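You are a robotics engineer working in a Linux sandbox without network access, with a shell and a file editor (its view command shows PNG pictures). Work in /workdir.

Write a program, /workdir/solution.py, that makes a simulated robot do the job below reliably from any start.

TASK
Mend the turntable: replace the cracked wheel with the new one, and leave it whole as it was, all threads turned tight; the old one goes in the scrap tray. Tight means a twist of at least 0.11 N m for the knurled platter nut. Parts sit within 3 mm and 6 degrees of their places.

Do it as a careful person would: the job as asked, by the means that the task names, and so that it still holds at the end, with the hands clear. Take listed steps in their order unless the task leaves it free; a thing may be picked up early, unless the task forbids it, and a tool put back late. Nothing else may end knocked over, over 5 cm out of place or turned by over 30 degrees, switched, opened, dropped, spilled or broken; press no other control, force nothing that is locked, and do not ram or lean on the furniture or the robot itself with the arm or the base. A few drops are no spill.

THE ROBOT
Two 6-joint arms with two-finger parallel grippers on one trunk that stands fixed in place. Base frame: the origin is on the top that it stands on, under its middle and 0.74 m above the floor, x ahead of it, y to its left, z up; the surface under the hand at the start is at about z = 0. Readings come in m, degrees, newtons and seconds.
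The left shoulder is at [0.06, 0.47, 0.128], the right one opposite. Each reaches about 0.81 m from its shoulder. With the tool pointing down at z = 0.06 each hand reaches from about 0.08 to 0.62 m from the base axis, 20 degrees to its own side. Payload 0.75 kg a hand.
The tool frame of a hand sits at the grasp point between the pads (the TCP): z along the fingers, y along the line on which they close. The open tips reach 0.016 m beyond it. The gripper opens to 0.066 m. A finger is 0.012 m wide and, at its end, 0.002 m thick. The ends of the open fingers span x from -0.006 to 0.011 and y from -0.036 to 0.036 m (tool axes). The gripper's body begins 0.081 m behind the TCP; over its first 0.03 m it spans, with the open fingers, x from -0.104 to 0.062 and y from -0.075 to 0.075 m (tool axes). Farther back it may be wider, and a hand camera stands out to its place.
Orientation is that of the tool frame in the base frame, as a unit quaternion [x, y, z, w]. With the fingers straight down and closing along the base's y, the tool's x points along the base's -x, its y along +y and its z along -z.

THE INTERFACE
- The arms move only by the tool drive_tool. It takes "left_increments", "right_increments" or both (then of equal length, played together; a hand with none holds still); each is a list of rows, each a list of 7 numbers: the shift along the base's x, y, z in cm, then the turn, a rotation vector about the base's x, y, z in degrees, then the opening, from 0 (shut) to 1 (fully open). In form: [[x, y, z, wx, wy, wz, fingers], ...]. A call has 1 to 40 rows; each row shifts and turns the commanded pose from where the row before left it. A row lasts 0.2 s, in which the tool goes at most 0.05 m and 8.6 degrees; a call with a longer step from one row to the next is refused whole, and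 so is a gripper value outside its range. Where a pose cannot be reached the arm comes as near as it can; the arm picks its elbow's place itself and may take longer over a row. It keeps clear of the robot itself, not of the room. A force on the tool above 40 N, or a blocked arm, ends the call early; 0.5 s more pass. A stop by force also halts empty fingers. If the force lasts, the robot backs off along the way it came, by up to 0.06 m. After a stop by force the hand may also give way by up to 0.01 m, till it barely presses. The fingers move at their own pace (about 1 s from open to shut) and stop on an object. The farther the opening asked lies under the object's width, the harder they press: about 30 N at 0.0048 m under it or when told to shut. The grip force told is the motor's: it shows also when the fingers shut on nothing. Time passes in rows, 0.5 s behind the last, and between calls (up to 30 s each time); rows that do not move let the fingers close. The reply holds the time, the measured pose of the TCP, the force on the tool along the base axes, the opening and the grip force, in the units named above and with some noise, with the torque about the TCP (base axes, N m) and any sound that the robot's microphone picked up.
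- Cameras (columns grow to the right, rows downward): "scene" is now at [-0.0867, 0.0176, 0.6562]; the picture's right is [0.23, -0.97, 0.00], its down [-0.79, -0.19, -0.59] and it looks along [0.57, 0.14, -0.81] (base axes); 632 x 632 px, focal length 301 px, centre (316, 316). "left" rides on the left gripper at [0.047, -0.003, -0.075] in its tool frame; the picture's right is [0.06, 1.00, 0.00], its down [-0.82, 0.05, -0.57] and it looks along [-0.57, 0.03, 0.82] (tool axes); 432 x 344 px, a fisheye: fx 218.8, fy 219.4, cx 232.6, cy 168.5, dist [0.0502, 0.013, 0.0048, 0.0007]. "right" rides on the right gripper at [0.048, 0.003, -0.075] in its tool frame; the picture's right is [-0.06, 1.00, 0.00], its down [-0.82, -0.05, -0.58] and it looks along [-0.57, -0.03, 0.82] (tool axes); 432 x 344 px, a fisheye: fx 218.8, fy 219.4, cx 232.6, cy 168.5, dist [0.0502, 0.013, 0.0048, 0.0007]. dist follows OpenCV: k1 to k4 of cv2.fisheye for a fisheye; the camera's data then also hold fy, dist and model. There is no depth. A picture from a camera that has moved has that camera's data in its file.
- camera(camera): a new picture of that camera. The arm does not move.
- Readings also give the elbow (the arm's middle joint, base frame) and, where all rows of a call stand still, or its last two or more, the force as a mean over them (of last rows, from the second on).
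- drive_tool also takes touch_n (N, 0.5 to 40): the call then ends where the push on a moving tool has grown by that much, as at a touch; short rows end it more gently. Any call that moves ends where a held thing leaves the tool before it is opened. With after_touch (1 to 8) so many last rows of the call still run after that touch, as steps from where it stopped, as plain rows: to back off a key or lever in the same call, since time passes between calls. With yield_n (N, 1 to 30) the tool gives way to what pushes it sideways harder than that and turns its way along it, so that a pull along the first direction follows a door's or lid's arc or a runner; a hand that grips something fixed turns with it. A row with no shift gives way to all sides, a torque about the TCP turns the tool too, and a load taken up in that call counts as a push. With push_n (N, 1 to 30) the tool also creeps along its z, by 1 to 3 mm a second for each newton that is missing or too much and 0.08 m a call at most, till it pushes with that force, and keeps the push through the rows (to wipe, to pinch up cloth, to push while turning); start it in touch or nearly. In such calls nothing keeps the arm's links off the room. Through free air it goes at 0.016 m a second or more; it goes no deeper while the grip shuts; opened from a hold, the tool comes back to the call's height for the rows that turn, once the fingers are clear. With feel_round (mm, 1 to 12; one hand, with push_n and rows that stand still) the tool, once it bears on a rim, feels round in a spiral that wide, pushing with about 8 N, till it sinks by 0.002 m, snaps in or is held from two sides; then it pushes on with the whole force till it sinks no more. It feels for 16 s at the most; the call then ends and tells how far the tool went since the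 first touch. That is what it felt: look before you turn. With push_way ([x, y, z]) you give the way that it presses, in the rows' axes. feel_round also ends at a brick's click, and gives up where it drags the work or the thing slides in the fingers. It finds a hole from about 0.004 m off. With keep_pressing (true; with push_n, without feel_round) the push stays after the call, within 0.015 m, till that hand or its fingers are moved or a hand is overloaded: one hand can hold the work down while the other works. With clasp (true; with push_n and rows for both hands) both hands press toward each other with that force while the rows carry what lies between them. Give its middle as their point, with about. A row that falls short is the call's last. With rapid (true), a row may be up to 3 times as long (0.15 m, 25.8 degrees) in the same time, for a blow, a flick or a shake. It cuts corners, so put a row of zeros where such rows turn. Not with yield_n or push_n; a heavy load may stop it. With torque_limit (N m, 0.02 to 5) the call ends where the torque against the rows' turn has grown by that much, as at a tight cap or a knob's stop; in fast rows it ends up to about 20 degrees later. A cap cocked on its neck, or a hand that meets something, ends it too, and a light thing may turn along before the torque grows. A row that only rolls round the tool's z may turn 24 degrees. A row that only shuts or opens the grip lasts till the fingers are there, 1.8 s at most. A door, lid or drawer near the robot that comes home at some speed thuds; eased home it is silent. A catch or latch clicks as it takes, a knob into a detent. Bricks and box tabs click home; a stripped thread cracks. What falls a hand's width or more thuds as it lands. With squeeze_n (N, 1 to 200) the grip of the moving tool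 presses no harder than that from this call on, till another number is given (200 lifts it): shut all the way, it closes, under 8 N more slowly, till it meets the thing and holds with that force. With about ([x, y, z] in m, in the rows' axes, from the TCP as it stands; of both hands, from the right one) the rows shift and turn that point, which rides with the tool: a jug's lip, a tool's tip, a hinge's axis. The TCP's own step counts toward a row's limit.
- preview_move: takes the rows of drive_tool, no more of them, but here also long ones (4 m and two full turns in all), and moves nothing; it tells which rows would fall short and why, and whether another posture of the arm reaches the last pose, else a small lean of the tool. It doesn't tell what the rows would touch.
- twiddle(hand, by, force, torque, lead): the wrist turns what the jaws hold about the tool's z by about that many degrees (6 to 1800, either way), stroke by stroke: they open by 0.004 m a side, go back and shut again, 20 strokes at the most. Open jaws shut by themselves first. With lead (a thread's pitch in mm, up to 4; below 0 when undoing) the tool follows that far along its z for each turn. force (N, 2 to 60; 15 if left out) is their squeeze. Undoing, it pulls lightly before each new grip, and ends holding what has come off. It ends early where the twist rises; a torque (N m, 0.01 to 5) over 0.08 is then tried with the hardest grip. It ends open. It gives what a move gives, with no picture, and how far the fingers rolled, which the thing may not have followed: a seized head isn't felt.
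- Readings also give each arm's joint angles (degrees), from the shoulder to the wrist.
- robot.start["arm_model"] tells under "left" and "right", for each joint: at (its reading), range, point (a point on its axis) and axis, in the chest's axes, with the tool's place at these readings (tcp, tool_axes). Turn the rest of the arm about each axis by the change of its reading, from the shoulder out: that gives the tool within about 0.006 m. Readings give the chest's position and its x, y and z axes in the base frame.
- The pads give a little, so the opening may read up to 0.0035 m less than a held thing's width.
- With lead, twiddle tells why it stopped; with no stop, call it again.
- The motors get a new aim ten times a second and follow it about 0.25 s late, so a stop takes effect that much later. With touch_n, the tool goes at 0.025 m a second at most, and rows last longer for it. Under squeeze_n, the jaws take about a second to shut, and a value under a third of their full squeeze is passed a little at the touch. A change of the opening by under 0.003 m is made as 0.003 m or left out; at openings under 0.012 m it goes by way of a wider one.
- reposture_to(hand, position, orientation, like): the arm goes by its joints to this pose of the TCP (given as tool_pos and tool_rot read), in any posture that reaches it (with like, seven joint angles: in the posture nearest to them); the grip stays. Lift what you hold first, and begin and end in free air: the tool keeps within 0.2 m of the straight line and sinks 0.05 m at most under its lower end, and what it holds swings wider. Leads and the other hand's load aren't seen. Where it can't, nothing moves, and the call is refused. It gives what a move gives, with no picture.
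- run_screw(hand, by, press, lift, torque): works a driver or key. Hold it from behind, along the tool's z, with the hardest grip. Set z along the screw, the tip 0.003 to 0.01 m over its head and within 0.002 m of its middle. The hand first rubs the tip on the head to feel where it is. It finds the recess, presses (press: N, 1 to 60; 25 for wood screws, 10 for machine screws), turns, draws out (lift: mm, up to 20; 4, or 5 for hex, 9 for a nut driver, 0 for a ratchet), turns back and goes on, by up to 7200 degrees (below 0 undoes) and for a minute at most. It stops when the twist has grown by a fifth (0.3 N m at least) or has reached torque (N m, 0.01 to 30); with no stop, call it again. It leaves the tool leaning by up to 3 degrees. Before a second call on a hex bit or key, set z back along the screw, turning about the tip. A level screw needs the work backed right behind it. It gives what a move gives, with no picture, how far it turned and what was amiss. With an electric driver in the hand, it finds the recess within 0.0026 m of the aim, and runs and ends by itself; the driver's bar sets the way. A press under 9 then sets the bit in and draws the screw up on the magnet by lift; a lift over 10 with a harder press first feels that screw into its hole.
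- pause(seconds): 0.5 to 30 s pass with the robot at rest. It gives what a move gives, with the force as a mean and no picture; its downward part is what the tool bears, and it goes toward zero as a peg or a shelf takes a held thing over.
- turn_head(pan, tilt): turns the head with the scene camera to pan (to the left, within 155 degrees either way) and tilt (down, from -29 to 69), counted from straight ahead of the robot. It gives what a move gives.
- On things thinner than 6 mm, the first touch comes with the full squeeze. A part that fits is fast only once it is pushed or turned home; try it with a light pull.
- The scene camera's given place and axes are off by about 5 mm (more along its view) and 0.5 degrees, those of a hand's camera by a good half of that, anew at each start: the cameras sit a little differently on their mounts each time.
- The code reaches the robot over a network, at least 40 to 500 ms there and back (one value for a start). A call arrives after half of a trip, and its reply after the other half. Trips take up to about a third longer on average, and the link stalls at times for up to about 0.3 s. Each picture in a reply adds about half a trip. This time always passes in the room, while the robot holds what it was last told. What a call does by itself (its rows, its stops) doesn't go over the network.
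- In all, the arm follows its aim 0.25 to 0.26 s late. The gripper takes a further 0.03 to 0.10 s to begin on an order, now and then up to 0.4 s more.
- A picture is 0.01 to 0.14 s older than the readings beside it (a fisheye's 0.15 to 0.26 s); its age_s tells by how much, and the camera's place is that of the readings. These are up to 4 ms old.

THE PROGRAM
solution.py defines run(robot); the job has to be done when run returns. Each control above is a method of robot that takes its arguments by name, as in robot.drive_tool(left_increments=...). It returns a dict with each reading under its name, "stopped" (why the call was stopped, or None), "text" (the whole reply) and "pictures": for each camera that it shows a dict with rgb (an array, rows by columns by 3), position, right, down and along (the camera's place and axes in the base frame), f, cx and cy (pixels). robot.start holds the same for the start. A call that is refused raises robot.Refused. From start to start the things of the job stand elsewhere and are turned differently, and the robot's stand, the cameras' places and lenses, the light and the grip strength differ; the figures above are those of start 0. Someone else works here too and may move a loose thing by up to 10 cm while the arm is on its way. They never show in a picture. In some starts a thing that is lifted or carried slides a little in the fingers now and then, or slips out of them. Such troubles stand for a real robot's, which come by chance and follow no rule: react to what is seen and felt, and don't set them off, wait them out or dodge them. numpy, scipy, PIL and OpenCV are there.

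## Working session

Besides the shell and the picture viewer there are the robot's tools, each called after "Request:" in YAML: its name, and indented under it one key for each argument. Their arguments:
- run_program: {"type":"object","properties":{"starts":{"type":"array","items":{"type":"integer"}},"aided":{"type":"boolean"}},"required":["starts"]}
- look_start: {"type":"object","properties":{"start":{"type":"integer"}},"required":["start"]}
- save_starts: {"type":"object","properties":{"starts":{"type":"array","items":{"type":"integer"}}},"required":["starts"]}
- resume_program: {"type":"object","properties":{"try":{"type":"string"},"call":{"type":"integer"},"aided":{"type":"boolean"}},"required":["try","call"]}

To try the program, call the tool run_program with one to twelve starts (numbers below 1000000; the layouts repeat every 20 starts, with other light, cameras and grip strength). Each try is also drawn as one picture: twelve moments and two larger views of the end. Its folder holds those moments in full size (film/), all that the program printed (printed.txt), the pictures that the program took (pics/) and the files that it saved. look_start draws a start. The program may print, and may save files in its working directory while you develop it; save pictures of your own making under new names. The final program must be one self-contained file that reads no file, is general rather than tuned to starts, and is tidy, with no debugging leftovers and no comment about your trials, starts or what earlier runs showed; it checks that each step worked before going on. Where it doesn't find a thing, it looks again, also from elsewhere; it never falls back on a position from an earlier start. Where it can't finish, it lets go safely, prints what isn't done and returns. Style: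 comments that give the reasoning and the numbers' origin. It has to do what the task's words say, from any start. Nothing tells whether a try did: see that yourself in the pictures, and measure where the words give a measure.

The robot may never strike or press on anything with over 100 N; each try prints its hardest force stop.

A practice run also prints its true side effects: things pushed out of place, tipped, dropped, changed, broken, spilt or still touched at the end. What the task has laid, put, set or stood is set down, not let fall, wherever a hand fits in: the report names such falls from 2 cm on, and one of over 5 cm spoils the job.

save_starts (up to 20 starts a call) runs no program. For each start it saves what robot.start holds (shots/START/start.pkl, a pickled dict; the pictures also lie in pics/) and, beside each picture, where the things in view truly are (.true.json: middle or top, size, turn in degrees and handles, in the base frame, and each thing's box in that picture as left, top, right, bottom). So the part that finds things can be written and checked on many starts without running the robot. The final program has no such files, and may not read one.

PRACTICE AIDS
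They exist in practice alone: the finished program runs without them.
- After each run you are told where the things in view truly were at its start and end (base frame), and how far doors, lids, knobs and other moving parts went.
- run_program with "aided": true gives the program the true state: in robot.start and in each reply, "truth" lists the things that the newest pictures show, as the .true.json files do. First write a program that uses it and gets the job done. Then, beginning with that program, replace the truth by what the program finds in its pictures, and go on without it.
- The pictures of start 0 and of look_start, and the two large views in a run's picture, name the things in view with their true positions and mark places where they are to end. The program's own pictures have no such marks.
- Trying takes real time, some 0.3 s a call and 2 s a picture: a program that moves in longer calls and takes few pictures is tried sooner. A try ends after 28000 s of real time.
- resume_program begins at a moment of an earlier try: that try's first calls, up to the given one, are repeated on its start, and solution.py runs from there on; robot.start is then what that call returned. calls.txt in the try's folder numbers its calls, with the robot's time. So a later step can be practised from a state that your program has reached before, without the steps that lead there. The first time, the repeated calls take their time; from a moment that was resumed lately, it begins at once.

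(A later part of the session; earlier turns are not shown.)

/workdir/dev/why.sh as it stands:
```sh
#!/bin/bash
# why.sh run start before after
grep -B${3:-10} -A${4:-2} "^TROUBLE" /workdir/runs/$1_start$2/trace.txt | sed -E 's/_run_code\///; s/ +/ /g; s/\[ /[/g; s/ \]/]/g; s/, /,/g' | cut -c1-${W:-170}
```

```bash
cd /workdir && cat src/b_vision.py src/c_things.py
```

```text
# ------------------------------------------------------------------------------ pictures and edges

# Each camera's gains are set so that the bare table has this colour. The colour tests below hold
# for pictures balanced in that way.
TABLE_COLOUR = np.array([190.0, 167.0, 132.0])


def ratios(colour):
    """Green as the brightness, red over green, blue over green."""
    green = colour[..., 1] + 1.0
    return green, colour[..., 0] / green, colour[..., 2] / green


def is_red(colour):
    _, red, _ = ratios(colour)
    return (red > 1.4) & (colour[..., 0] > 45)


def is_pale(colour):
    green, red, blue = ratios(colour)
    return (green > 80) & (red < 1.25) & (blue > 0.66)


def is_table(colour):
    green, red, blue = ratios(colour)
    return (green > 105) & (green < 215) & (abs(red - 1.135) < 0.065) & (abs(blue - 0.785) < 0.065)


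def is_dark(colour):
    return colour.max(-1) < 70


def is_dim(colour):
    """The black tyre from afar, where it blurs with the brass and the table beside it."""
    return colour[..., 1] < 108


def is_mat(colour):
    green, red, blue = ratios(colour)
    return (green > 22) & (green < 105) & (red < 1.2) & (blue > 0.8)


def is_gold(colour):
    """Brass, or the cap's yellow."""
    green, red, blue = ratios(colour)
    return (green > 40) & (blue < 0.58) & (red > 0.95) & (red < 1.7)


def is_brown(colour):
    green, red, blue = ratios(colour)
    return (green > 25) & (green < 115) & (red > 1.22) & (red < 1.9) & (blue > 0.58)


def is_grey(colour):
    green, red, blue = ratios(colour)
    return (green > 65) & (red < 1.12) & (blue > 0.87)


def is_not(test):
    return lambda colour: ~test(colour)


# Tests for an edge take the colours just inside and just outside it. Those that compare the two
# hold in shadows too.

def between(inner, outer=None):
    outer = outer or is_not(inner)
    return lambda inside, outside: inner(inside) & outer(outside)


def is_darker(inside, outside):
    return (inside.max(-1) < 0.7 * outside.max(-1)) & (inside[..., 1] < 110)


def is_bluer(inside, outside):
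    """Steel against the cream deck: blue over green is about 0.95 against 0.83."""
    return (ratios(inside)[2] > ratios(outside)[2] + 0.05) & is_pale(outside) & (inside[..., 1] > 50)


class Picture:
    """A colour-balanced picture, with its lens and the pose of its camera."""

    def __init__(self, data, gains=1.0):
        self.rgb = (data["rgb"] * gains).astype(np.float32)
        self.focal = np.array([data["f"], data.get("fy", data["f"])])
        self.centre = np.array([data["cx"], data["cy"]])
        self.fisheye = data.get("dist")
        axes = np.array([data["right"], data["down"], data["along"]], float).T
        self.camera = pose(data["position"], Rotation.from_matrix(axes).as_matrix())
        self.clear = np.ones(self.rgb.shape[:2], np.float32)  # 0 where the view is covered

    def bulge(self, angle):
        return 1 + sum(k * angle ** (2 * i + 2) for i, k in enumerate(self.fisheye))

    def pixels(self, points, camera):
        """Where points show to a camera whose pose is given in the points' frame."""
        seen = (points - camera[:3, 3]) @ camera[:3, :3]
        if self.fisheye is None:
            return seen[..., :2] / np.maximum(seen[..., 2:], MM) * self.focal + self.centre
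        angle = np.minimum(np.arctan2(norm(seen[..., :2]), seen[..., 2]), 1.6)
        return unit(seen[..., :2]) * (angle * self.bulge(angle))[..., None] * self.focal + self.centre

    def cover(self, pixels):
        """Mark a polygon as hiding what lies behind it."""
        border = [np.round(pixels).astype(np.int32)]
        cv2.fillPoly(self.clear, border, 0)
        cv2.polylines(self.clear, border, True, 0, 3)

    def sample(self, pixels, image=None):
        image = self.rgb if image is None else image
        return cv2.remap(image, pixels.astype(np.float32), None, cv2.INTER_LINEAR)

    def from_above(self, points):
        """The colours at a grid of points of the base frame, and which of them are in view."""
        pixels = self.pixels(points, self.camera)
        return self.sample(pixels), self.sample(pixels, self.clear) > 0.99


def grid(low, high, z, step):
    x, y = np.meshgrid(np.arange(low[0], high[0], step), np.arange(low[1], high[1], step), indexing="ij")
    return np.stack([x, y, np.full_like(x, z)], -1)


def colour_gains(picture):
    """Gains that balance a picture in which most of the work area's bright part is bare table."""
    colours, seen = picture.from_above(grid((0.1, -0.55), (0.55, 0.6), 0.0, 0.005))
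    colours = colours[seen]
    bright = colours[:, 1] > 0.6 * np.percentile(colours[:, 1], 80)
    return TABLE_COLOUR / np.median(colours[bright], axis=0)


# Points on an edge, with the edge's direction, the way out of the thing, and the edge's test.
Outline = namedtuple("Outline", "points along outward test")


def line(start, end, outward, count, test):
    points = np.linspace(start, end, count)
    along = np.tile(unit(points[-1] - points[0]), (count, 1))
    return Outline(points, along, np.tile(outward, (count, 1)), test)


def rim(centre, radius, test, eye=None, foot=None):
    """A level circle; or, with eye and foot, the outline of a cylinder that reaches down to foot.

    A cylinder shows its top's edge on the far side and its foot's edge on the near side.
    """
    angles = np.linspace(0, 2 * np.pi, int(np.clip(radius / 0.3 / MM, 36, 120)), endpoint=False)
    outward = np.stack([np.cos(angles), np.sin(angles), 0 * angles], -1)
    points = np.asarray(centre) + radius * outward
    if foot is not None:
        points[np.sum(outward * (eye - points), axis=1) > 0, 2] = foot
    return Outline(points, np.cross(UP, outward), outward, test)


def find_edges(picture, camera, outline, reach):
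    """Search up to reach pixels across an outline for the sharpest change between its colours.

    Returns the points that were found, their pixels, the edge's normals there, and how many points
    were in view.
    """
    expected = picture.pixels(outline.points, camera)
    along = unit(picture.pixels(outline.points + 0.1 * MM * outline.along, camera) - expected)
    normal = along[:, ::-1] * [1, -1]
    outward = picture.pixels(outline.points + 0.1 * MM * outline.outward, camera) - expected
    normal *= np.sign(np.sum(normal * outward, axis=1))[:, None]

    # Half-pixel steps; the colours are judged 2 pixels to either side, clear of the edge's blur.
    side = 4
    steps = np.arange(-2 * reach - side, 2 * reach + side + 1) / 2
    across = expected[:, None] + steps[None, :, None] * normal[:, None]
    colours = np.mean([picture.sample(across + k * along[:, None]) for k in (-1, 0, 1)], axis=0)
    clear = picture.sample(across, picture.clear) > 0.99
    slope = norm(ndimage.gaussian_filter1d(colours, 1.4, axis=1, order=1))
    before, here, after = (slope[:, side + k:len(steps) - side + k] for k in (-1, 0, 1))
    score = here * ((here >= before) & (here >= after) & clear[:, :-2 * side] & clear[:, 2 * side:]
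                    & outline.test(colours[:, :-2 * side], colours[:, 2 * side:]))
    best = np.arange(len(expected)), score.argmax(axis=1)
    peak = 0.5 * (before - after)[best] / np.minimum((before - 2 * here + after)[best], -1e-6)
    pixels = expected + (steps[best[1] + side] + peak / 2)[:, None] * normal
    found = score[best] > 4  # grain stays under 2 grey levels a step
    return outline.points[found], pixels[found], normal[found], int(clear[:, len(steps) // 2].sum())


# The camera's pose in the thing's frame; how many points lie on edges; their share of those in view.
Fit = namedtuple("Fit", "camera points share")


def fit_outlines(views, camera, spread, reaches, pivot=(0, 0, 0)):
    """Shift and turn a thing until its outlines lie on the edges in one or more pictures.

    views: pairs of a picture and a function that gives the outlines for the eye's position.
    camera: the first guess of the camera's pose in the thing's frame.
    spread: how far off that guess may be, in shifts along and turns about the axes at the pivot.
    reaches: the narrowing widths of the search, in pixels.
    """
    spread = np.asarray(spread, float)

    def moved(x):
        axes = turn(x[3:] * spread[3:])
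        return pose(pivot - axes @ pivot + x[:3] * spread[:3], axes) @ camera

    def misses(x):
        guess = moved(x)
        return np.concatenate([np.sum((picture.pixels(points, guess) - pixels) * normals, axis=1)
                               for picture, points, pixels, normals in edges])

    x = np.zeros(6)
    for reach in reaches:
        edges, in_view, guess = [], 0, moved(x)
        for picture, outlines in views:
            *found, counts = zip(*(find_edges(picture, guess, o, reach) for o in outlines(guess[:3, 3])))
            edges.append((picture, *map(np.concatenate, found)))
            in_view += sum(counts)
        for scale in (reach / 2, reach / 4, reach / 6):
            miss = misses(x)
            slopes = np.stack([(misses(x + step) - miss) / 1e-3 for step in 1e-3 * np.eye(6)], -1)
            # Cauchy weights drop stray edges. Neighbours err alike, so each counts as if good to 0.6 px.
            weighted = slopes.T / (max(scale, 0.6) ** 2 * (1 + (miss / scale) ** 2))
            x = x - np.linalg.solve(weighted @ slopes + np.eye(6), weighted @ miss + x)
    good = int(np.sum(abs(misses(x)) < 0.8))
    return Fit(moved(x), good, good / max(in_view, 1))


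# -------------------------------------------------------------------------------------- the things

# The turntable's sizes are measured from close pictures of it. The case's frame has its origin on
# the table under the case's middle, and x toward the tone arm.
CASE_HALF = np.array([0.130, 0.100])
DECK_HALF = np.array([0.122, 0.0917])
DECK_Z = 0.058
TONE_ARM_X, TONE_ARM_Z = 0.089, 0.091  # where the tone arm's strip of the deck begins, and its top
SPINDLE_TIP_Z = 0.114
SPINDLE, PIN = np.array([-0.0264, 0.0001, 0.0]), np.array([-0.0637, -0.0471, 0.0])
MOTOR, MOTOR_RADIUS = np.array([-0.0720, -0.0258, DECK_Z]), 0.00885  # the black ring round its shaft
COLLAR, COLLAR_RADIUS = np.array([-0.0269, 0.0003, 0.0791]), 0.0089  # the step on which the platter rests
MAT_RADIUS, MAT_Z, HUB_RADIUS = 0.0815, 0.024, 0.019  # in the platter's frame
PITCH, THREAD_TURNS = 0.001, 6  # of the nut's thread
TRAY_HALF, TRAY_FLOOR_Z, TRAY_RIM_Z = np.array([0.060, 0.045]), 0.004, 0.022


@dataclass(eq=False)
class Part:
    """One of the round parts. Its frame has its origin under its middle."""

    name: str
    radius: float
    height: float
    seat: np.ndarray  # its place in the case's frame
    depth: float  # how far it slides down its pin to get there
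    width: float  # what the fingers span on it
    tips: float  # how far above its underside the fingertips take it
    bands: list  # rings of colour seen from above: inner radius, outer radius and test
    outlines: object  # gives its edges for a position of the eye


def on_axis(z):
    return np.array([0.0, 0.0, z])


def nut_outlines(eye):
    # Rounded edges pull each outline in a little from the part's full size.
    return [rim(on_axis(0.0138), 0.0113, between(is_gold), eye, 0.0)]


def cap_outlines(eye):
    return [rim(on_axis(0.0087), 0.00675, between(is_gold), eye, 0.0)]


def platter_outlines(eye):
    return [rim(on_axis(MAT_Z), MAT_RADIUS, between(is_mat, is_pale)),
            rim(on_axis(0.043), HUB_RADIUS, between(is_pale, is_mat), eye, MAT_Z - MM)]


def wheel_outlines(is_disc):
    def disc_edge(inside, outside):
        return is_disc(inside) & is_darker(outside, inside)

    return lambda eye: [rim(on_axis(0.0068), 0.020, is_darker, eye, 0.0002), rim(on_axis(0.0071), 0.0157, disc_edge)]


NUT = Part("nut", 0.012, 0.014, SPINDLE + on_axis(0.1056), 0.0085, 0.024, 0.0045,
           [(0, 0.009, is_gold), (0.017, 0.022, is_not(is_gold))], nut_outlines)
PLATTER = Part("platter", 0.086, 0.043, SPINDLE + on_axis(0.062), 0.052, 0.038, 0.026,
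               [(0.035, 0.070, is_mat), (0, 0.018, is_not(is_dark)), (0.095, 0.11, is_not(is_mat))],
               platter_outlines)
CAP = Part("cap", 0.007, 0.010, PIN + on_axis(0.069), 0.006, 0.014, 0.0025,
           [(0, 0.005, is_gold), (0.011, 0.015, is_not(is_gold))], cap_outlines)
OLD_WHEEL = Part("cracked wheel", 0.020, 0.008, PIN + on_axis(0.061), 0.014, 0.040, 0.002,
                 [(0.008, 0.013, is_grey), (0.0165, 0.0195, is_dim), (0.025, 0.03, is_not(is_brown))],
                 wheel_outlines(is_not(is_gold)))
NEW_WHEEL = Part("new wheel", 0.020, 0.008, OLD_WHEEL.seat, 0.014, 0.040, 0.002,
                 [(0.004, 0.012, is_gold), (0.0165, 0.0195, is_dim), (0.025, 0.03, is_pale)],
                 wheel_outlines(is_gold))


def rectangle(half, z, test):
    """A level rectangle's sides, short of its rounded corners, with a point every 3 mm."""
    outlines = []
    for k, outward in enumerate(([1, 0, 0], [0, 1, 0], [-1, 0, 0], [0, -1, 0])):
        middle, reach = np.array(outward) * half[k % 2] + on_axis(z), half[1 - k % 2] - 0.012
        along = reach * np.cross(UP, outward)
        outlines.append(line(middle - along, middle + along, outward, int(2 * reach / 0.003), test))
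    return outlines


def deck_outlines(eye):
    return rectangle(DECK_HALF, DECK_Z, between(is_pale, is_red))


def case_outlines(top):
    """The deck's edge, the seated part on top if there is one, and what shows with the platter off."""
    def outlines(eye):
        found = deck_outlines(eye)
        if top is not None:
            found += [o._replace(points=o.points + top.seat) for o in top.outlines(eye - top.seat)]
        if top is not PLATTER:
            found += [rim(MOTOR, MOTOR_RADIUS, between(is_dark, is_pale)), rim(COLLAR, COLLAR_RADIUS, is_bluer)]
        return found

    return outlines


def tray_outlines(eye):
    return rectangle(TRAY_HALF, TRAY_RIM_Z, between(is_red))


# ------------------------------------------------------------------------------ finding the things

WORK_LOW, WORK_HIGH = np.array([-0.05, -0.60]), np.array([0.70, 0.75])  # a little beyond the arms' reach


def mean_under(kernel, values, seen):
    """The mean of the values in view under a kernel; it counts less if over half is out of view."""
    kernel = kernel.astype(np.float32) / kernel.sum()
    total, share = (cv2.filter2D(v.astype(np.float32), -1, kernel, borderType=cv2.BORDER_CONSTANT)
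                    for v in (values * seen, seen))
    return total / np.maximum(share, 0.5)


def find_case(picture, before=None):
    """The case's pose from a picture of the scene, or None.

    The red rim looks the same turned half round: the pose before tells which end is which, or else
    the platter does.
    """
    step = 0.003
    points = grid(WORK_LOW, WORK_HIGH, DECK_Z, step)
    colours, seen = picture.from_above(points)
    redness = np.clip(ratios(colours)[1] - 1.2, 0, 0.4) * (colours[..., 0] > 45)
    patch = grid((-55 * step,) * 2, (55.5 * step,) * 2, 0.0, step)
    best, case = 0.0, None
    for yaw in range(0, 180, 3):
        beyond = (abs(patch @ turn(yaw * UP))[..., :2] - DECK_HALF).max(-1)
        score = (mean_under((beyond > 0) & (beyond < 0.008), redness, seen)
                 - mean_under((beyond > -0.016) & (beyond < -0.004), redness, seen))
        if score.max() > best:
            best = score.max()
            case = pose(at_height(points.reshape(-1, 3)[score.argmax()], 0), turn(yaw * UP))
    if best < 0.1:  # a rim that is all in view scores about 0.3
        return None
    ends = [case, case @ pose(axes=turn(180 * UP))]
    if before is None:
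        mat = rim(PLATTER.seat + on_axis(MAT_Z), 0.065, None).points[None]
        case = max(ends, key=lambda end: is_mat(picture.from_above(place(end, mat))[0]).sum())
    else:
        case = max(ends, key=lambda end: end[:3, 0] @ before[:3, 0])
    fit = fit_outlines([(picture, deck_outlines)], inverse(case) @ picture.camera,
                       (0.01, 0.01, 1e-5, 0.01, 0.01, 3), (4, 2))
    return upright(picture.camera @ inverse(fit.camera)) if fit.points >= 60 else None


def upright(thing):
    return pose(at_height(thing[:3, 3], 0), turn(heading(thing[:3, 0]) * UP))


def beyond_box(points, thing, half):
    """How far points lie outside a thing's rectangular footprint; below 0 inside."""
    over = abs(place(inverse(thing), points)[..., :2]) - half
    return norm(np.maximum(over, 0)) + np.minimum(over.max(-1), 0)


def behind_case(points, eye, case):
    """Which of the points the case hides from an eye."""
    hidden = np.zeros(points.shape[:-1], bool)
    for z in (0.0, 0.03, 0.06, 0.09):
        on_way = points + (eye - points) * np.maximum(z - points[..., 2:], 0) / (eye[2] - points[..., 2:])
        hidden |= beyond_box(on_way, case, CASE_HALF - (0.02 if z > DECK_Z + 0.01 else 0)) < 0.008
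    return hidden


def find_tray(picture, case):
    """The tray's pose: a red patch of its size that is not part of the case. Or None."""
    step = 0.002
    points = grid(WORK_LOW, WORK_HIGH, TRAY_RIM_Z, step)
    colours, seen = picture.from_above(points)
    red = is_red(colours) & (ratios(colours)[1] > 1.8) & seen & ~behind_case(points, picture.camera[:3, 3], case)
    labels, count = ndimage.label(ndimage.binary_opening(red, iterations=2))
    for label in range(1, count + 1):
        patch = points[labels == label][:, :2].astype(np.float32)
        middle, sides, yaw = cv2.minAreaRect(patch)
        # The near wall shows below the rim and adds up to 2 cm.
        if len(patch) * step ** 2 > 0.005 and np.all(abs(np.sort(sides)[::-1] - 2 * TRAY_HALF - 0.005) < 0.022):
            return pose(at_height(middle, 0), turn((yaw + 90 * (sides[1] > sides[0])) * UP))
    return None


def candidates(picture, part, z, low, high, step):
    """Places at height z where a part seems to stand, each with its score from 0.45 to 1."""
    points = grid(low, high, z + min(part.height * 0.7, MAT_Z), step)
    colours, seen = picture.from_above(points)
    size = int(np.ceil(max(outer for _, outer, _ in part.bands) / step))
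    radii = norm(grid((-size,) * 2, (size + 1,) * 2, 0, 1)) * step
    score = np.min([mean_under((radii >= inner) & (radii <= outer), test(colours), seen)
                    for inner, outer, test in part.bands], axis=0)
    labels, count = ndimage.label(score > 0.45)
    patches = (labels == label for label in range(1, count + 1))
    return [(at_height(np.average(points[patch], 0, score[patch] - 0.45), z), score[patch].max())
            for patch in patches]


def fit_part(picture, part, guess, spread, reaches):
    """A part's pose, fitted from a guess in the frame of the picture's camera pose. Or None."""
    fit = fit_outlines([(picture, part.outlines)], inverse(guess) @ picture.camera, spread, reaches,
                       on_axis(part.height / 2))
    # The near half of an outline may be lost in the hand's shadow.
    return picture.camera @ inverse(fit.camera) if fit.share > 0.42 and fit.points >= 11 else None
```

```bash
cd /workdir && cat src/z_debug.py; cat dev/fake.py; cat dev/build.py; W=200 dev/why.sh 019 2001 14 2 | head -80
```

```text
import pickle, base64, traceback, os
np.set_printoptions(precision=2, suppress=True, linewidth=220)
PARTS = {p.name: p for p in (NUT, PLATTER, CAP, OLD_WHEEL, NEW_WHEEL)}
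TRACE = open('trace.txt', 'w')
def note(*a):
    print(*a, file=TRACE, flush=True)
class Proxy:
    def __init__(s, robot, n):
        s.quiet = None; s.robot, s.n, s.start, s.Refused, s.job, s.truth, s.last = robot, n, robot.start, robot.Refused, None, {}, robot.start
    def __getattr__(s, name):
        def f(**kw):
            r = getattr(s.robot, name)(**kw); s.n += 1
            who = [x.name for x in traceback.extract_stack()[:-1] if x.name not in ('play', 'call', 'drive', 'run', 'w', '<module>', '_run_code', 'see', 'look')][-3:]
            if name == 'camera':
                note(f"{s.n:4d} cam {kw['camera']} {'/'.join(who)}")
                for t in r.get('truth', []):
                    if 'centre' in t:
                        v = (tuple(t['centre']), t.get('yaw'), t.get('tilt'))
                        if s.truth.get(t['name']) != v: note('        TRUTH', t['name'], *v)
                        s.truth[t['name']] = v
                return r
            if 'time' not in r:
                note(f'{s.n:4d}', name, r['text']); return r
            s.last = r
            if 'heard' in r['text']: note('        HEARD', repr(r.get('heard')))
            if s.quiet is not None and not r['stopped']:
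                s.quiet.append(f"{r['left_joint angles'][6]:.0f}:{r['left_torque'][2] * 100:.0f}"); return r
            k = 'right' if 'right_increments' in kw or kw.get('hand') == 'right' else 'left'
            ex = [l[:420] for l in r['text'].split('\n') if l and not l.startswith(('left', 'right', 'chest', 'head', 'time'))]
            o = {a: b for a, b in kw.items() if 'increments' not in a and name != 'reposture_to'}
            note(f"{s.n:4d} {r['time']:6.1f} {k[0].upper()} {'/'.join(who)} n={len(kw.get(k + '_increments', []))} p={np.array(r[k+'_tool_pos'])*1000} F={r[k+'_force']} Tz={r[k+'_torque'][2]} w={r[k+'_grip_width']*1000:.1f} q6={r[k+'_joint angles'][6]}", o or '', r['stopped'] or '', ex or '')
            return r
        return f
def wrap_method(cls, name, after):
    f = getattr(cls, name)
    def w(self, *a, **k):
        r = f(self, *a, **k); after(self, r, *a, **k); return r
    setattr(cls, name, w)
_fit = fit_outlines
FITS = []
def fit_outlines(views, camera, spread, reaches, pivot=(0, 0, 0)):
    r = _fit(views, camera, spread, reaches, pivot)
    if reaches == (24, 14, 8, 4, 2):
        WIDE.append((r, views, camera, pivot))
        if len(WIDE) < 9: return r
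        b = max(WIDE, key=lambda w: w[0].points); WIDE.clear()
        if b[0].points > 1.2 * NARROW[0]: show(*b)
        return r
    NARROW[0] = r.points; show(r, views, camera, pivot); return r
WIDE, NARROW = [], [0]
def show(r, views, camera, pivot):
    note('        fit', r.points, round(r.share, 2), 'moved', (inverse(r.camera) @ np.r_[pivot, 1] - inverse(camera) @ np.r_[pivot, 1])[:3] * 1000, turn_vector(r.camera[:3, :3] @ camera[:3, :3].T))
    p, o = views[-1]; sc = 2
    im = cv2.resize(np.clip(p.rgb[:, :, ::-1], 0, 255).astype(np.uint8), None, fx=sc, fy=sc, interpolation=cv2.INTER_CUBIC)
    for ol in o(r.camera[:3, 3]):
        for u in (p.pixels(ol.points, r.camera) + .5) * sc - .5:
            if np.abs(u).max() < 5000: cv2.circle(im, (int(round(u[0])), int(round(u[1]))), 1, (255, 0, 255), -1)
        for u in (find_edges(p, r.camera, ol, 2)[1] + .5) * sc - .5: cv2.circle(im, (int(round(u[0])), int(round(u[1]))), 1, (0, 255, 0), -1)
    FITS.append(1); cv2.imwrite(f'fit_{PROXY[0].n:04d}_{len(FITS):03d}.jpg', im, [cv2.IMWRITE_JPEG_QUALITY, 80])
PROXY = []
LOOKS = {}
wrap_method(Hand, 'look', lambda h, r: LOOKS.__setitem__(PROXY[0].n, dict(side=h.side, camera=r.camera.copy(), mount=h.mount, gains=h.gains, width=h.width, angles=h.angles, hold=h.hold, held=h.held and h.held.name, case=PROXY[0].job.bench.case.copy(), seated=[p.name for p in PROXY[0].job.bench.seated])))
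wrap_method(Hand, 'creep', lambda h, r, p, *a, **k: note('        creep miss', (p - h.position) * 1000))
wrap_method(Hand, 'press', lambda h, r, *a, **k: note('        press', r, 'at', h.position * 1000, 'goal', h.tool_at(h.goal)[:3, 3] * 1000))
wrap_method(Hand, 'pull', lambda h, r, *a, **k: note('        pull', r, 'at', h.position * 1000, 'goal', h.tool_at(h.goal)[:3, 3] * 1000))
wrap_method(Job, 'proud', lambda j, r: note('        proud', round(r * 1000, 1)))
wrap_method(Bench, 'free_spot', lambda b, r, p, *a: note('        free_spot', p.name, r * 1000))
def _sc(j, r, h):
    t = inverse(j.bench.case) @ h.tool
    note('        case', j.bench.case[:2, 3] * 1000, round(heading(j.bench.case[:3, 0]), 1), 'tool in case', t[:3, 3] * 1000, 'tilt', np.degrees(t[:2, 2]), 'offs', h.offsets, 'shift', h.shift * 1000)
wrap_method(Job, 'see_case', _sc)
wrap_method(Job, 'see_part', lambda j, r, h, p, s: note('        part', p.name, *(() if r is None else (r * 1000, 'in tool', place(inverse(h.tool), r) * 1000, 'dz', round(h.shift[2] * 1000, 1)))))
_fp = fit_part
LASTFIT = [None]
def fit_part(picture, *a, **k):
    r = _fp(picture, *a, **k); LASTFIT[0] = None if r is None else inverse(picture.camera) @ r; return r
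wrap_method(Job, 'see_held', lambda j, r, h, p: note('        held', r, h.held.name, h.hold[:3, 3] * 1000, 'tilt', None if LASTFIT[0] is None else np.degrees((h.mount @ LASTFIT[0])[:2, 2]), 'off seat', (place(inverse(j.bench.case) @ h.tool, h.hold[:3, 3]) - h.held.seat) * 1000))
def dump(job, i):
    d = dict(i=i, n=job.robot.n, job={k: v for k, v in job.__dict__.items() if k not in ('robot', 'left', 'right', 'hands', 'bench')}, start={k: v for k, v in job.robot.start.items() if k not in ('pictures', 'truth')})
    d['start'].update({k: v for k, v in job.robot.last.items() if k not in ('pictures', 'truth')})
    for h in job.hands:
        d[h.side] = {k: (v.name if k == 'held' and v else v) for k, v in h.__dict__.items() if k not in ('robot', 'chain', 'reply')}
    if job.bench:
        b = d['bench'] = dict(job.bench.__dict__); b['seated'] = [p.name for p in b['seated']]; b['loose'] = {p.name: v for p, v in b['loose'].items()}
        for k in ('bare', 'tall'): b[k] = np.minimum(b[k] * 1000, 255).astype(np.uint8)
    pickle.dump(d, open(f'state_{i}.pkl', 'wb'))
def run(robot):
    import zlib
    d = pickle.loads(zlib.decompress(base64.b64decode(STATE))) if STATE else None
    P = Proxy(robot, d['n'] if d else 0); PROXY.append(P)
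    if d: P.start = d['start']
    job = P.job = Job(P)
    if d:
        job.__dict__.update(d['job'])
        for h in job.hands:
            h.__dict__.update(d[h.side]); h.held = PARTS.get(h.held)
        b = job.bench = Bench.__new__(Bench); b.__dict__.update(d['bench'])
        b.seated = [PARTS[p] for p in b.seated]; b.loose = {PARTS[p]: v for p, v in b.loose.items()}; b.bare = b.bare / 1000; b.tall = b.tall / 1000
    try:
        for i, step in enumerate(job.steps()):
            if d and i < d['i']: continue
            dump(job, i)
            if i >= LAST: break
            note('=====', i, step.__name__, 'call', P.n)
            def logged():
                try: step()
                except (Trouble, robot.Refused) as e:
                    note('TROUBLE', e, [x.name for x in traceback.extract_tb(e.__traceback__) if x.name != 'w'][1:]); raise
            logged.__name__ = step.__name__
            if not job.attempt(logged):
                P.camera(camera='left'); job.attempt(job.put_away, troubled=True); raise Trouble('gave up')
        else: dump(job, i + 1)
        extra(job)
        print('END', P.n)
    except Exception as e:
        note(traceback.format_exc()); print('FAILED', repr(e)[:200])
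        try:
            P.camera(camera='left'); P.camera(camera='scene')
        except Exception: pass
    pickle.dump(LOOKS, open('looks.pkl', 'wb'))
def extra(job): pass
_rec = Job.recover
def _recover(j):
    note('   -- recover')
    try: _rec(j)
    except Trouble as e: note('TROUBLE in recover', e); raise
Job.recover = _recover
_w = Job.wind
def _wind(j):
    P = j.robot; P.quiet = []
    try: r = _w(j)
    finally: note('        wind', ' '.join(P.quiet)); P.quiet = None
    note('        twist', round(r, 3), j.left.position * 1000); return r
Job.wind = _wind
# kinematic stand-in for the robot: catches plain bugs before a real try
exec(open('/workdir/dev/load.py').read())
class Fake:
    class Refused(Exception): pass
    def __init__(s,i):
        s.start=pickle.load(open(f'/workdir/shots/{i}/start.pkl','rb')); s.r=dict(s.start); s.t=0
        s.ch={h:Chain(s.start['arm_model'][h],np.array(s.start['chest position'])) for h in('left','right')}
    def drive_tool(s,left_increments=None,right_increments=None,**kw):
        h='left' if left_increments else 'right'; rows=left_increments or right_increments
        T=pose(s.r[h+'_tool_pos'],Rotation.from_quat(s.r[h+'_tool_rot']).as_matrix()); q=np.array(s.r[h+'_joint angles'])[Chain.JOINTS]
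        for r in rows:
            assert norm(np.array(r[:3]))<=5 and norm(np.array(r[3:6]))<=24.01
            T=pose(T[:3,3]+np.array(r[:3])/100,turn(r[3:6])@T[:3,:3]); q=s.ch[h].solve(T,q); s.t+=.2
        s.t+=.8; s.r=dict(s.r); s.r.update({h+'_tool_pos':T[:3,3],h+'_tool_rot':Rotation.from_matrix(T[:3,:3]).as_quat(),h+'_joint angles':np.insert(q,2,0),h+'_grip_width':r[6]*.066,'time':s.t,'stopped':None})
        return s.r
    def camera(s,camera): return dict(pictures=s.start['pictures'])
    def turn_head(s,**k): return s.r
    def reposture_to(s,**k): return s.r
if __name__=='__main__':
    import time
    ims=[]
    for i in range(20):
        R=Fake(i); j=Job(R); Hand.calibrate=lambda s:None
        t0=time.time(); j.prepare(); b=j.bench; L=j.left
        j.travel(L,b.spot(NUT)+0.075*UP,j.seat_yaw(NUT))
        sp={}
        def park(p,near,hands=None):
            b.forget(p); s=b.free_spot(p,hands or [L],near); b.loose[p]=s; sp[p]=s
        park(NUT,(b.seat(NUT)+L.shoulder+[.25,0,0])/2); park(PLATTER,L.shoulder+[.28,0,0]); park(CAP,place(b.case,[-.085,.05,0]))
        park(OLD_WHEEL,np.array([.26,0,0]),j.hands)
        print(i,*[(p.name,(s*1000).round().tolist(),round(L.reach(s),2)) for p,s in sp.items()],round(j.right.reach(sp[OLD_WHEEL]),2),'new',b.loose.get(NEW_WHEEL),b.tray is not None,round(time.time()-t0,1))
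        p=j.overview(); im=np.clip(p.from_above(grid(WORK_LOW,WORK_HIGH,0,MAP_STEP))[0][:,:,::-1],0,255).astype(np.uint8).copy(); im[b.tall==0,0]=255
        im=cv2.resize(im,None,fx=2,fy=2)
        px=lambda s:tuple(int(v) for v in ((s[:2]-WORK_LOW)/MAP_STEP*2)[::-1])
        for p,s in sp.items(): cv2.circle(im,px(s),int(p.radius/MAP_STEP*2),(0,255,0),1)
        cv2.polylines(im,[np.array([px(place(b.case,[x*.13,y*.1,0])) for x,y in((1,1),(1,-1),(-1,-1),(-1,1))])],True,(0,255,255))
        ims.append(np.ascontiguousarray(im[::-1,::-1]))
    mont(ims,'pics/m.png',4,.85)
"""build.py final | build.py [-s state.pkl] [-l last] [-x extra.py]"""
import sys, glob, base64, zlib, argparse, pickle
a=argparse.ArgumentParser(); a.add_argument('mode',nargs='?'); a.add_argument('-s'); a.add_argument('-l',type=int,default=99); a.add_argument('-x'); a=a.parse_args()
src=''.join(open(f).read() for f in sorted(glob.glob('/workdir/src/[a-y]_*.py'))).rstrip()+'\n'
if a.mode!='final':
    st=base64.b64encode(zlib.compress(open(a.s,'rb').read())).decode() if a.s else ''
    src+=open('/workdir/src/z_debug.py').read()+f'STATE={st!r}\nLAST={a.l}\n'+(open(a.x).read() if a.x else '')
    if a.s: print('resume at call',pickle.load(open(a.s,'rb'))['n'])
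compile(src,'solution.py','exec'); open('/workdir/solution.py','w').write(src)
 221 430.0 R scrap_wheel/set_down/press n=2 p=[271.8 -166. 23.1] F=[0.0,0.5,4.2] Tz=-0.04 w=38.8 q6=35.9 
 222 431.2 R scrap_wheel/set_down/press n=2 p=[272.2 -165.5 23.] F=[-0.1,-0.5,10.7] Tz=0.01 w=38.8 q6=35.8 
 press True at [265.48 -154.02 20.85] goal [264.92 -154.41 19.39]
 223 432.7 R set_down/let_go/relax n=3 p=[272.3 -165.2 23.3] F=[0.7,1.6,-0.4] Tz=0.03 w=38.8 q6=35.8 
 224 433.9 R set_down/let_go/open n=1 p=[272.8 -165.8 23.] F=[0.9,1.2,-0.2] Tz=-0.06 w=55.8 q6=35.9 
 225 435.9 R let_go/rise/go n=6 p=[271.6 -165.1 42.2] F=[0.1,0.5,-4.8] Tz=0.0 w=55.8 q6=35.9 
 226 437.0 R set_down/let_go/anchor n=0 p=[271.6 -165.2 43.] F=[0.6,1.3,-4.6] Tz=-0.01 w=55.8 q6=35.9 
 227 cam right logged/scrap_wheel/see_part
 TRUTH cracked wheel (0.272,-0.164,0.008) 82.0 0
 fit 70 0.59 moved [0.2 -1.52 -0.25] [-0.39 -0.38 -0.]
 part cracked wheel [261.69 -154.88 4.] in tool [3.46 0.78 37.5] dz -3.3
===== 5 fit_wheel call 227
 228 443.7 R take/withdraw/go n=26 p=[326.7 -481.1 230.6] F=[-0.9,-0.3,-0.9] Tz=0.03 w=55.8 q6=2.2 
 229 444.7 L take/reach_round/open n=1 p=[309.3 465.5 234.4] F=[0.4,0.9,-3.7] Tz=0.02 w=55.8 q6=1.6 
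TROUBLE a pose is out of the arm's reach ['fit_wheel','fetch','take','reach_round','travel','arrive','path','angles_for','solve']
 -- recover
 230 446.2 L _recover/recover/relax n=3 p=[309.9 464.9 234.5] F=[-1.2,-0.4,0.2] Tz=0.01 w=55.8 q6=1.7 
 231 447.4 L _recover/recover/open n=1 p=[310. 464.4 234.4] F=[-1.0,0.4,-0.3] Tz=0.0 w=65.8 q6=1.8 
 232 448.9 R _recover/recover/relax n=3 p=[327.4 -480.4 230.4] F=[4.0,0.0,2.4] Tz=-0.01 w=55.8 q6=2.2 
 233 450.1 R _recover/recover/open n=1 p=[327.6 -479.6 231.5] F=[4.8,-1.0,4.1] Tz=-0.01 w=65.6 q6=2.3 
 234 451.1 R _recover/recover/anchor n=0 p=[327.6 -479.6 231.5] F=[5.4,-1.2,2.2] Tz=0.04 w=65.6 q6=2.3 
 235 452.2 L _recover/recover/anchor n=0 p=[310. 464.4 234.4] F=[-1.2,0.2,0.3] Tz=-0.04 w=65.8 q6=1.8 
 236 cam scene _recover/recover/overview
 fit 126 0.5 moved [-5.41 -2.89 1.95] [0. 0. 0.46]
 237 454.9 L take/reach_round/open n=1 p=[310. 464.2 234.4] F=[-1.4,0.3,-0.3] Tz=-0.03 w=55.8 q6=1.9 
TROUBLE a pose is out of the arm's reach ['fit_wheel','fetch','take','reach_round','travel','arrive','path','angles_for','solve']
 -- recover
 238 456.3 L _recover/recover/relax n=3 p=[311. 462.9 232.4] F=[0.5,-0.5,2.9] Tz=0.01 w=55.8 q6=1.9 
 239 457.6 L _recover/recover/open n=1 p=[311.3 462.6 231.3] F=[0.2,1.2,1.8] Tz=0.0 w=65.8 q6=2.0 
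 240 459.0 R _recover/recover/relax n=3 p=[326.1 -478.6 232.4] F=[5.9,-0.9,2.4] Tz=0.07 w=65.6 q6=2.4 
 241 460.1 R _recover/recover/open n=1 p=[326.1 -478.6 232.4] F=[5.4,-1.1,2.7] Tz=0.05 w=65.6 q6=2.4 
 242 461.1 R _recover/recover/anchor n=0 p=[326.1 -478.6 232.4] F=[5.9,-1.6,4.0] Tz=0.03 w=65.6 q6=2.4 
 243 462.1 L _recover/recover/anchor n=0 p=[311.3 462.6 231.3] F=[0.3,0.5,1.8] Tz=0.01 w=65.8 q6=2.0 
 244 cam scene _recover/recover/overview
 fit 126 0.5 moved [-5.42 -2.89 1.95] [0. 0. 0.48]
 245 464.6 L take/reach_round/open n=1 p=[311.4 462. 231.4] F=[2.0,0.0,2.2] Tz=0.01 w=55.8 q6=2.1 
TROUBLE a pose is out of the arm's reach ['fit_wheel','fetch','take','reach_round','travel','arrive','path','angles_for','solve']
 -- recover
 246 466.1 L _recover/recover/relax n=3 p=[311.7 461.1 228.] F=[-0.9,0.6,2.3] Tz=0.0 w=55.8 q6=1.9 
 247 467.4 L _recover/recover/open n=1 p=[311.5 460. 226.1] F=[0.5,0.4,1.7] Tz=0.01 w=65.8 q6=2.1 
 248 468.8 R _recover/recover/relax n=3 p=[324.3 -477.3 233.5] F=[4.6,-0.3,3.0] Tz=0.06 w=65.6 q6=2.5 
 249 469.8 R _recover/recover/open n=1 p=[324.3 -477.3 233.5] F=[4.2,-0.7,2.3] Tz=0.0 w=65.6 q6=2.5 
 250 470.9 R _recover/recover/anchor n=0 p=[324.3 -477.3 233.5] F=[4.5,-0.9,2.7] Tz=0.03 w=65.6 q6=2.5 
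 251 471.9 L _recover/recover/anchor n=0 p=[311.5 460. 226.1] F=[0.4,1.2,2.1] Tz=0.0 w=65.8 q6=2.1 
 252 cam scene _recover/recover/overview
 fit 126 0.5 moved [-5.4 -2.88 1.94] [0. 0. 0.47]
 253 474.5 L take/reach_round/open n=1 p=[311.3 459.4 226.3] F=[0.0,0.6,1.5] Tz=0.01 w=55.8 q6=2.1 
TROUBLE a pose is out of the arm's reach ['fit_wheel','fetch','take','reach_round','travel','arrive','path','angles_for','solve']
 254 cam left _run_module_as_main
 -- recover
```

```bash
cd /workdir && W=200 dev/why.sh 019 2409 14 2 | head -80; grep -n "Traceback" -A14 runs/019_start2409/trace.txt | head -40
```

```text
 120 201.4 L remove_cap/let_go/relax n=3 p=[279.8 275.4 88.7] F=[1.4,-2.0,1.9] Tz=0.0 w=13.0 q6=-128.4 
 121 202.5 L remove_cap/let_go/open n=1 p=[279.1 276.3 88.6] F=[-0.6,-0.5,-1.4] Tz=0.03 w=30.1 q6=-128.5 
 122 204.3 L let_go/rise/go n=6 p=[279.5 280.1 111.6] F=[0.4,-1.0,-4.4] Tz=0.02 w=30.1 q6=-128.7 
 123 205.2 L remove_cap/let_go/anchor n=0 p=[279.6 280. 111.7] F=[0.1,0.0,-2.8] Tz=-0.02 w=30.1 q6=-128.7 
 124 213.5 L pull_cap_braced/withdraw/go n=38 p=[309.9 477.3 226.6] F=[-2.6,-1.3,-2.0] Tz=0.03 w=30.1 q6=-2.9 
 125 220.2 R pull_cap_braced/travel/arrive n=30 p=[300.3 88. 179.5] F=[-4.7,-12.3,-3.4] Tz=0.0 w=66.0 q6=-0.5 
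 126 222.4 R pull_cap_braced/travel/arrive n=8 p=[296. 89. 198.3] F=[1.5,2.3,3.6] Tz=-0.01 w=66.0 q6=0.2 
 127 223.7 R travel/arrive/creep n=3 p=[293.6 92.2 191.4] F=[1.7,3.3,3.6] Tz=-0.01 w=66.0 q6=0.2 
 128 224.8 R travel/arrive/creep n=2 p=[293.9 91.9 189.6] F=[-1.4,-3.9,0.3] Tz=0.0 w=66.0 q6=0.2 
 creep miss [-0.14 -0.75 0.4]
 129 cam right remove_cap/pull_cap_braced/see_case
 fit 102 0.27 moved [16.54 4.12 21.23] [-2.13 1.58 1.75]
 fit 176 0.46 moved [19.34 2.04 1.25] [0.13 4.31 1.86]
 case [343.76 211.36] -78.7 tool in case [125.51 -70.08 186.96] tilt [-17.4 8.01] offs [0. 0.11 0.08 3.45 0.59 -0.89] shift [17.46 -20. -0.5]
TROUBLE a pose is out of the arm's reach ['remove_cap','pull_cap_braced','go','path','angles_for','solve']
 -- recover
 130 226.5 L _recover/recover/relax n=3 p=[309.9 477.2 226.6] F=[1.2,-0.7,-2.4] Tz=0.04 w=30.1 q6=-2.8 
--
 creep miss [-0.72 -0.17 -0.11]
 147 256.2 L remove_cap/grip/open n=1 p=[279.5 275.4 87.8] F=[-1.6,0.5,1.3] Tz=0.05 w=13.0 q6=-128.2 
 148 257.7 L remove_cap/pull/strain n=4 p=[279.5 275.3 87.8] F=[0.1,-0.2,-8.9] Tz=0.03 w=13.0 q6=-128.1 
 149 259.1 L remove_cap/pull/strain n=4 p=[279.4 275.3 87.9] F=[2.5,-0.5,-13.3] Tz=0.0 w=13.0 q6=-128.1 
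 150 260.6 L remove_cap/pull/strain n=4 p=[279.5 275.2 87.9] F=[-2.3,0.2,-11.5] Tz=0.04 w=13.0 q6=-128.3 
 151 262.1 L remove_cap/pull/strain n=4 p=[279.4 275.2 87.9] F=[-2.2,1.5,-11.1] Tz=0.0 w=13.0 q6=-128.2 
 152 263.5 L remove_cap/pull/strain n=4 p=[279.3 275.3 88.1] F=[0.5,-0.6,-18.7] Tz=0.02 w=13.0 q6=-128.0 
 153 264.8 L remove_cap/pull/relax n=3 p=[279.3 275.3 88.1] F=[1.2,-0.1,-9.1] Tz=-0.03 w=13.0 q6=-128.0 
 pull False at [283.29 264.07 86.88] goal [283.29 264.07 86.88]
 154 266.1 L remove_cap/let_go/relax n=3 p=[279.2 275.3 88.1] F=[1.1,-1.4,-11.3] Tz=0.0 w=13.0 q6=-127.8 
 155 267.3 L remove_cap/let_go/open n=1 p=[279.2 275.9 88.2] F=[0.8,-0.2,-2.1] Tz=0.01 w=30.1 q6=-127.8 
 156 269.2 L let_go/rise/go n=6 p=[278.3 276.1 113.] F=[0.3,-1.1,-4.4] Tz=-0.03 w=30.1 q6=-127.4 
 157 270.0 L remove_cap/let_go/anchor n=0 p=[278.3 276.1 113.] F=[0.4,-1.4,-3.7] Tz=-0.03 w=30.1 q6=-127.4 
 158 278.4 L pull_cap_braced/withdraw/go n=38 p=[309.7 478.5 227.4] F=[-2.8,-0.1,-1.5] Tz=-0.03 w=30.1 q6=-3.4 
TROUBLE a pose is out of the arm's reach ['remove_cap','pull_cap_braced','travel','arrive','path','angles_for','solve']
 -- recover
 159 279.7 L _recover/recover/relax n=3 p=[310.2 478.2 227.8] F=[4.6,-0.2,2.2] Tz=0.03 w=30.1 q6=-3.4 
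--
 173 301.8 L remove_cap/reach_round/creep n=2 p=[278.7 274.7 88.3] F=[1.1,-1.0,2.9] Tz=0.01 w=30.1 q6=-128.3 
 creep miss [0.55 0.44 0.18]
 174 303.2 L remove_cap/grip/open n=1 p=[279.1 275.3 87.8] F=[1.3,-1.4,3.6] Tz=-0.08 w=13.0 q6=-128.2 
 175 304.7 L remove_cap/pull/strain n=4 p=[279. 275.2 87.8] F=[-1.0,1.4,0.5] Tz=-0.02 w=13.0 q6=-127.9 
 176 306.1 L remove_cap/pull/strain n=4 p=[279. 275.2 87.8] F=[-0.9,-0.8,-8.2] Tz=0.0 w=13.0 q6=-127.9 
 177 307.6 L remove_cap/pull/strain n=4 p=[279.1 275.1 87.9] F=[-2.0,2.1,-12.8] Tz=0.05 w=13.0 q6=-128.2 
 178 309.1 L remove_cap/pull/strain n=4 p=[279.1 275.2 87.9] F=[2.2,-0.3,-16.4] Tz=0.03 w=13.0 q6=-128.2 
 179 310.4 L remove_cap/pull/relax n=3 p=[279.1 275.2 87.8] F=[1.2,-0.5,-1.1] Tz=-0.01 w=13.0 q6=-127.8 
 pull False at [282.99 264.06 86.83] goal [282.99 264.06 86.83]
 180 311.6 L remove_cap/let_go/relax n=3 p=[279.1 275.2 87.8] F=[0.4,0.6,-1.1] Tz=0.01 w=13.0 q6=-127.8 
 181 312.7 L remove_cap/let_go/open n=1 p=[279.5 275.3 87.8] F=[1.1,-0.1,-1.7] Tz=0.01 w=30.1 q6=-127.4 
 182 314.5 L let_go/rise/go n=6 p=[280.7 275.7 111.4] F=[0.7,-1.1,-2.9] Tz=0.0 w=30.1 q6=-127.6 
 183 315.4 L remove_cap/let_go/anchor n=0 p=[280.6 275.9 111.8] F=[1.4,-0.9,-4.3] Tz=-0.01 w=30.1 q6=-127.6 
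 184 323.7 L pull_cap_braced/withdraw/go n=38 p=[310.5 475.3 226.4] F=[-3.5,0.2,-3.0] Tz=0.05 w=30.1 q6=-2.8 
TROUBLE a pose is out of the arm's reach ['remove_cap','pull_cap_braced','travel','arrive','angles_for','solve']
 -- recover
 185 325.0 L _recover/recover/relax n=3 p=[309.4 475.6 226.7] F=[-0.5,-0.1,-1.6] Tz=0.01 w=30.1 q6=-2.8 
--
 part cap [285.06 264.4 69.] in tool [1.96 -0.27 21.54] dz -0.3
 199 347.2 L remove_cap/reach_round/creep n=2 p=[278.9 275.1 87.9] F=[1.7,-0.8,2.0] Tz=0.01 w=30.1 q6=-128.0 
 creep miss [0.31 0.2 0.85]
 200 348.5 L remove_cap/grip/open n=1 p=[278.5 275. 87.8] F=[-2.2,2.9,2.6] Tz=0.03 w=13.0 q6=-127.3 
 201 349.9 L remove_cap/pull/strain n=4 p=[278.5 275. 87.9] F=[2.0,-2.3,-1.4] Tz=0.04 w=13.0 q6=-127.8 
 202 351.4 L remove_cap/pull/strain n=4 p=[278.6 275. 88.] F=[2.6,-1.7,-13.1] Tz=0.02 w=13.0 q6=-127.9 
 203 352.9 L remove_cap/pull/strain n=4 p=[278.6 274.9 88.] F=[-2.1,1.8,-15.5] Tz=0.06 w=13.0 q6=-127.9 
 204 354.2 L remove_cap/pull/relax n=3 p=[278.6 275. 88.] F=[3.7,-2.4,-9.8] Tz=0.0 w=13.0 q6=-127.6 
 pull False at [282.49 263.7 86.75] goal [282.49 263.7 86.75]
 205 355.4 L remove_cap/let_go/relax n=3 p=[278.5 275. 88.] F=[1.9,-1.1,-10.4] Tz=0.0 w=13.0 q6=-127.2 
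 206 356.5 L remove_cap/let_go/open n=1 p=[277.9 275.1 87.9] F=[1.8,-0.8,-2.7] Tz=-0.05 w=30.1 q6=-127.2 
 207 358.4 L let_go/rise/go n=6 p=[276.9 273.9 111.5] F=[0.4,-1.2,-3.8] Tz=-0.01 w=30.1 q6=-127.3 
 208 359.2 L remove_cap/let_go/anchor n=0 p=[276.9 274.4 113.] F=[0.6,-3.1,-4.1] Tz=0.02 w=30.1 q6=-127.4 
 209 367.5 L pull_cap_braced/withdraw/go n=38 p=[308. 480.6 226.9] F=[-2.7,-1.2,-2.3] Tz=0.04 w=30.1 q6=-3.1 
TROUBLE a pose is out of the arm's reach ['remove_cap','pull_cap_braced','travel','arrive','angles_for','solve']
 210 cam left _run_module_as_main
 -- recover
339:Traceback (most recent call last):
340-  File "solution.py", line 1727, in run
341-    P.camera(camera='left'); job.attempt(job.put_away, troubled=True); raise Trouble('gave up')
342-                                                                       ^^^^^^^^^^^^^^^^^^^^^^^^
343-<run_path>.Trouble: gave up
344-
345- 218 cam left _run_module_as_main
346- 219 cam scene _run_module_as_main
```

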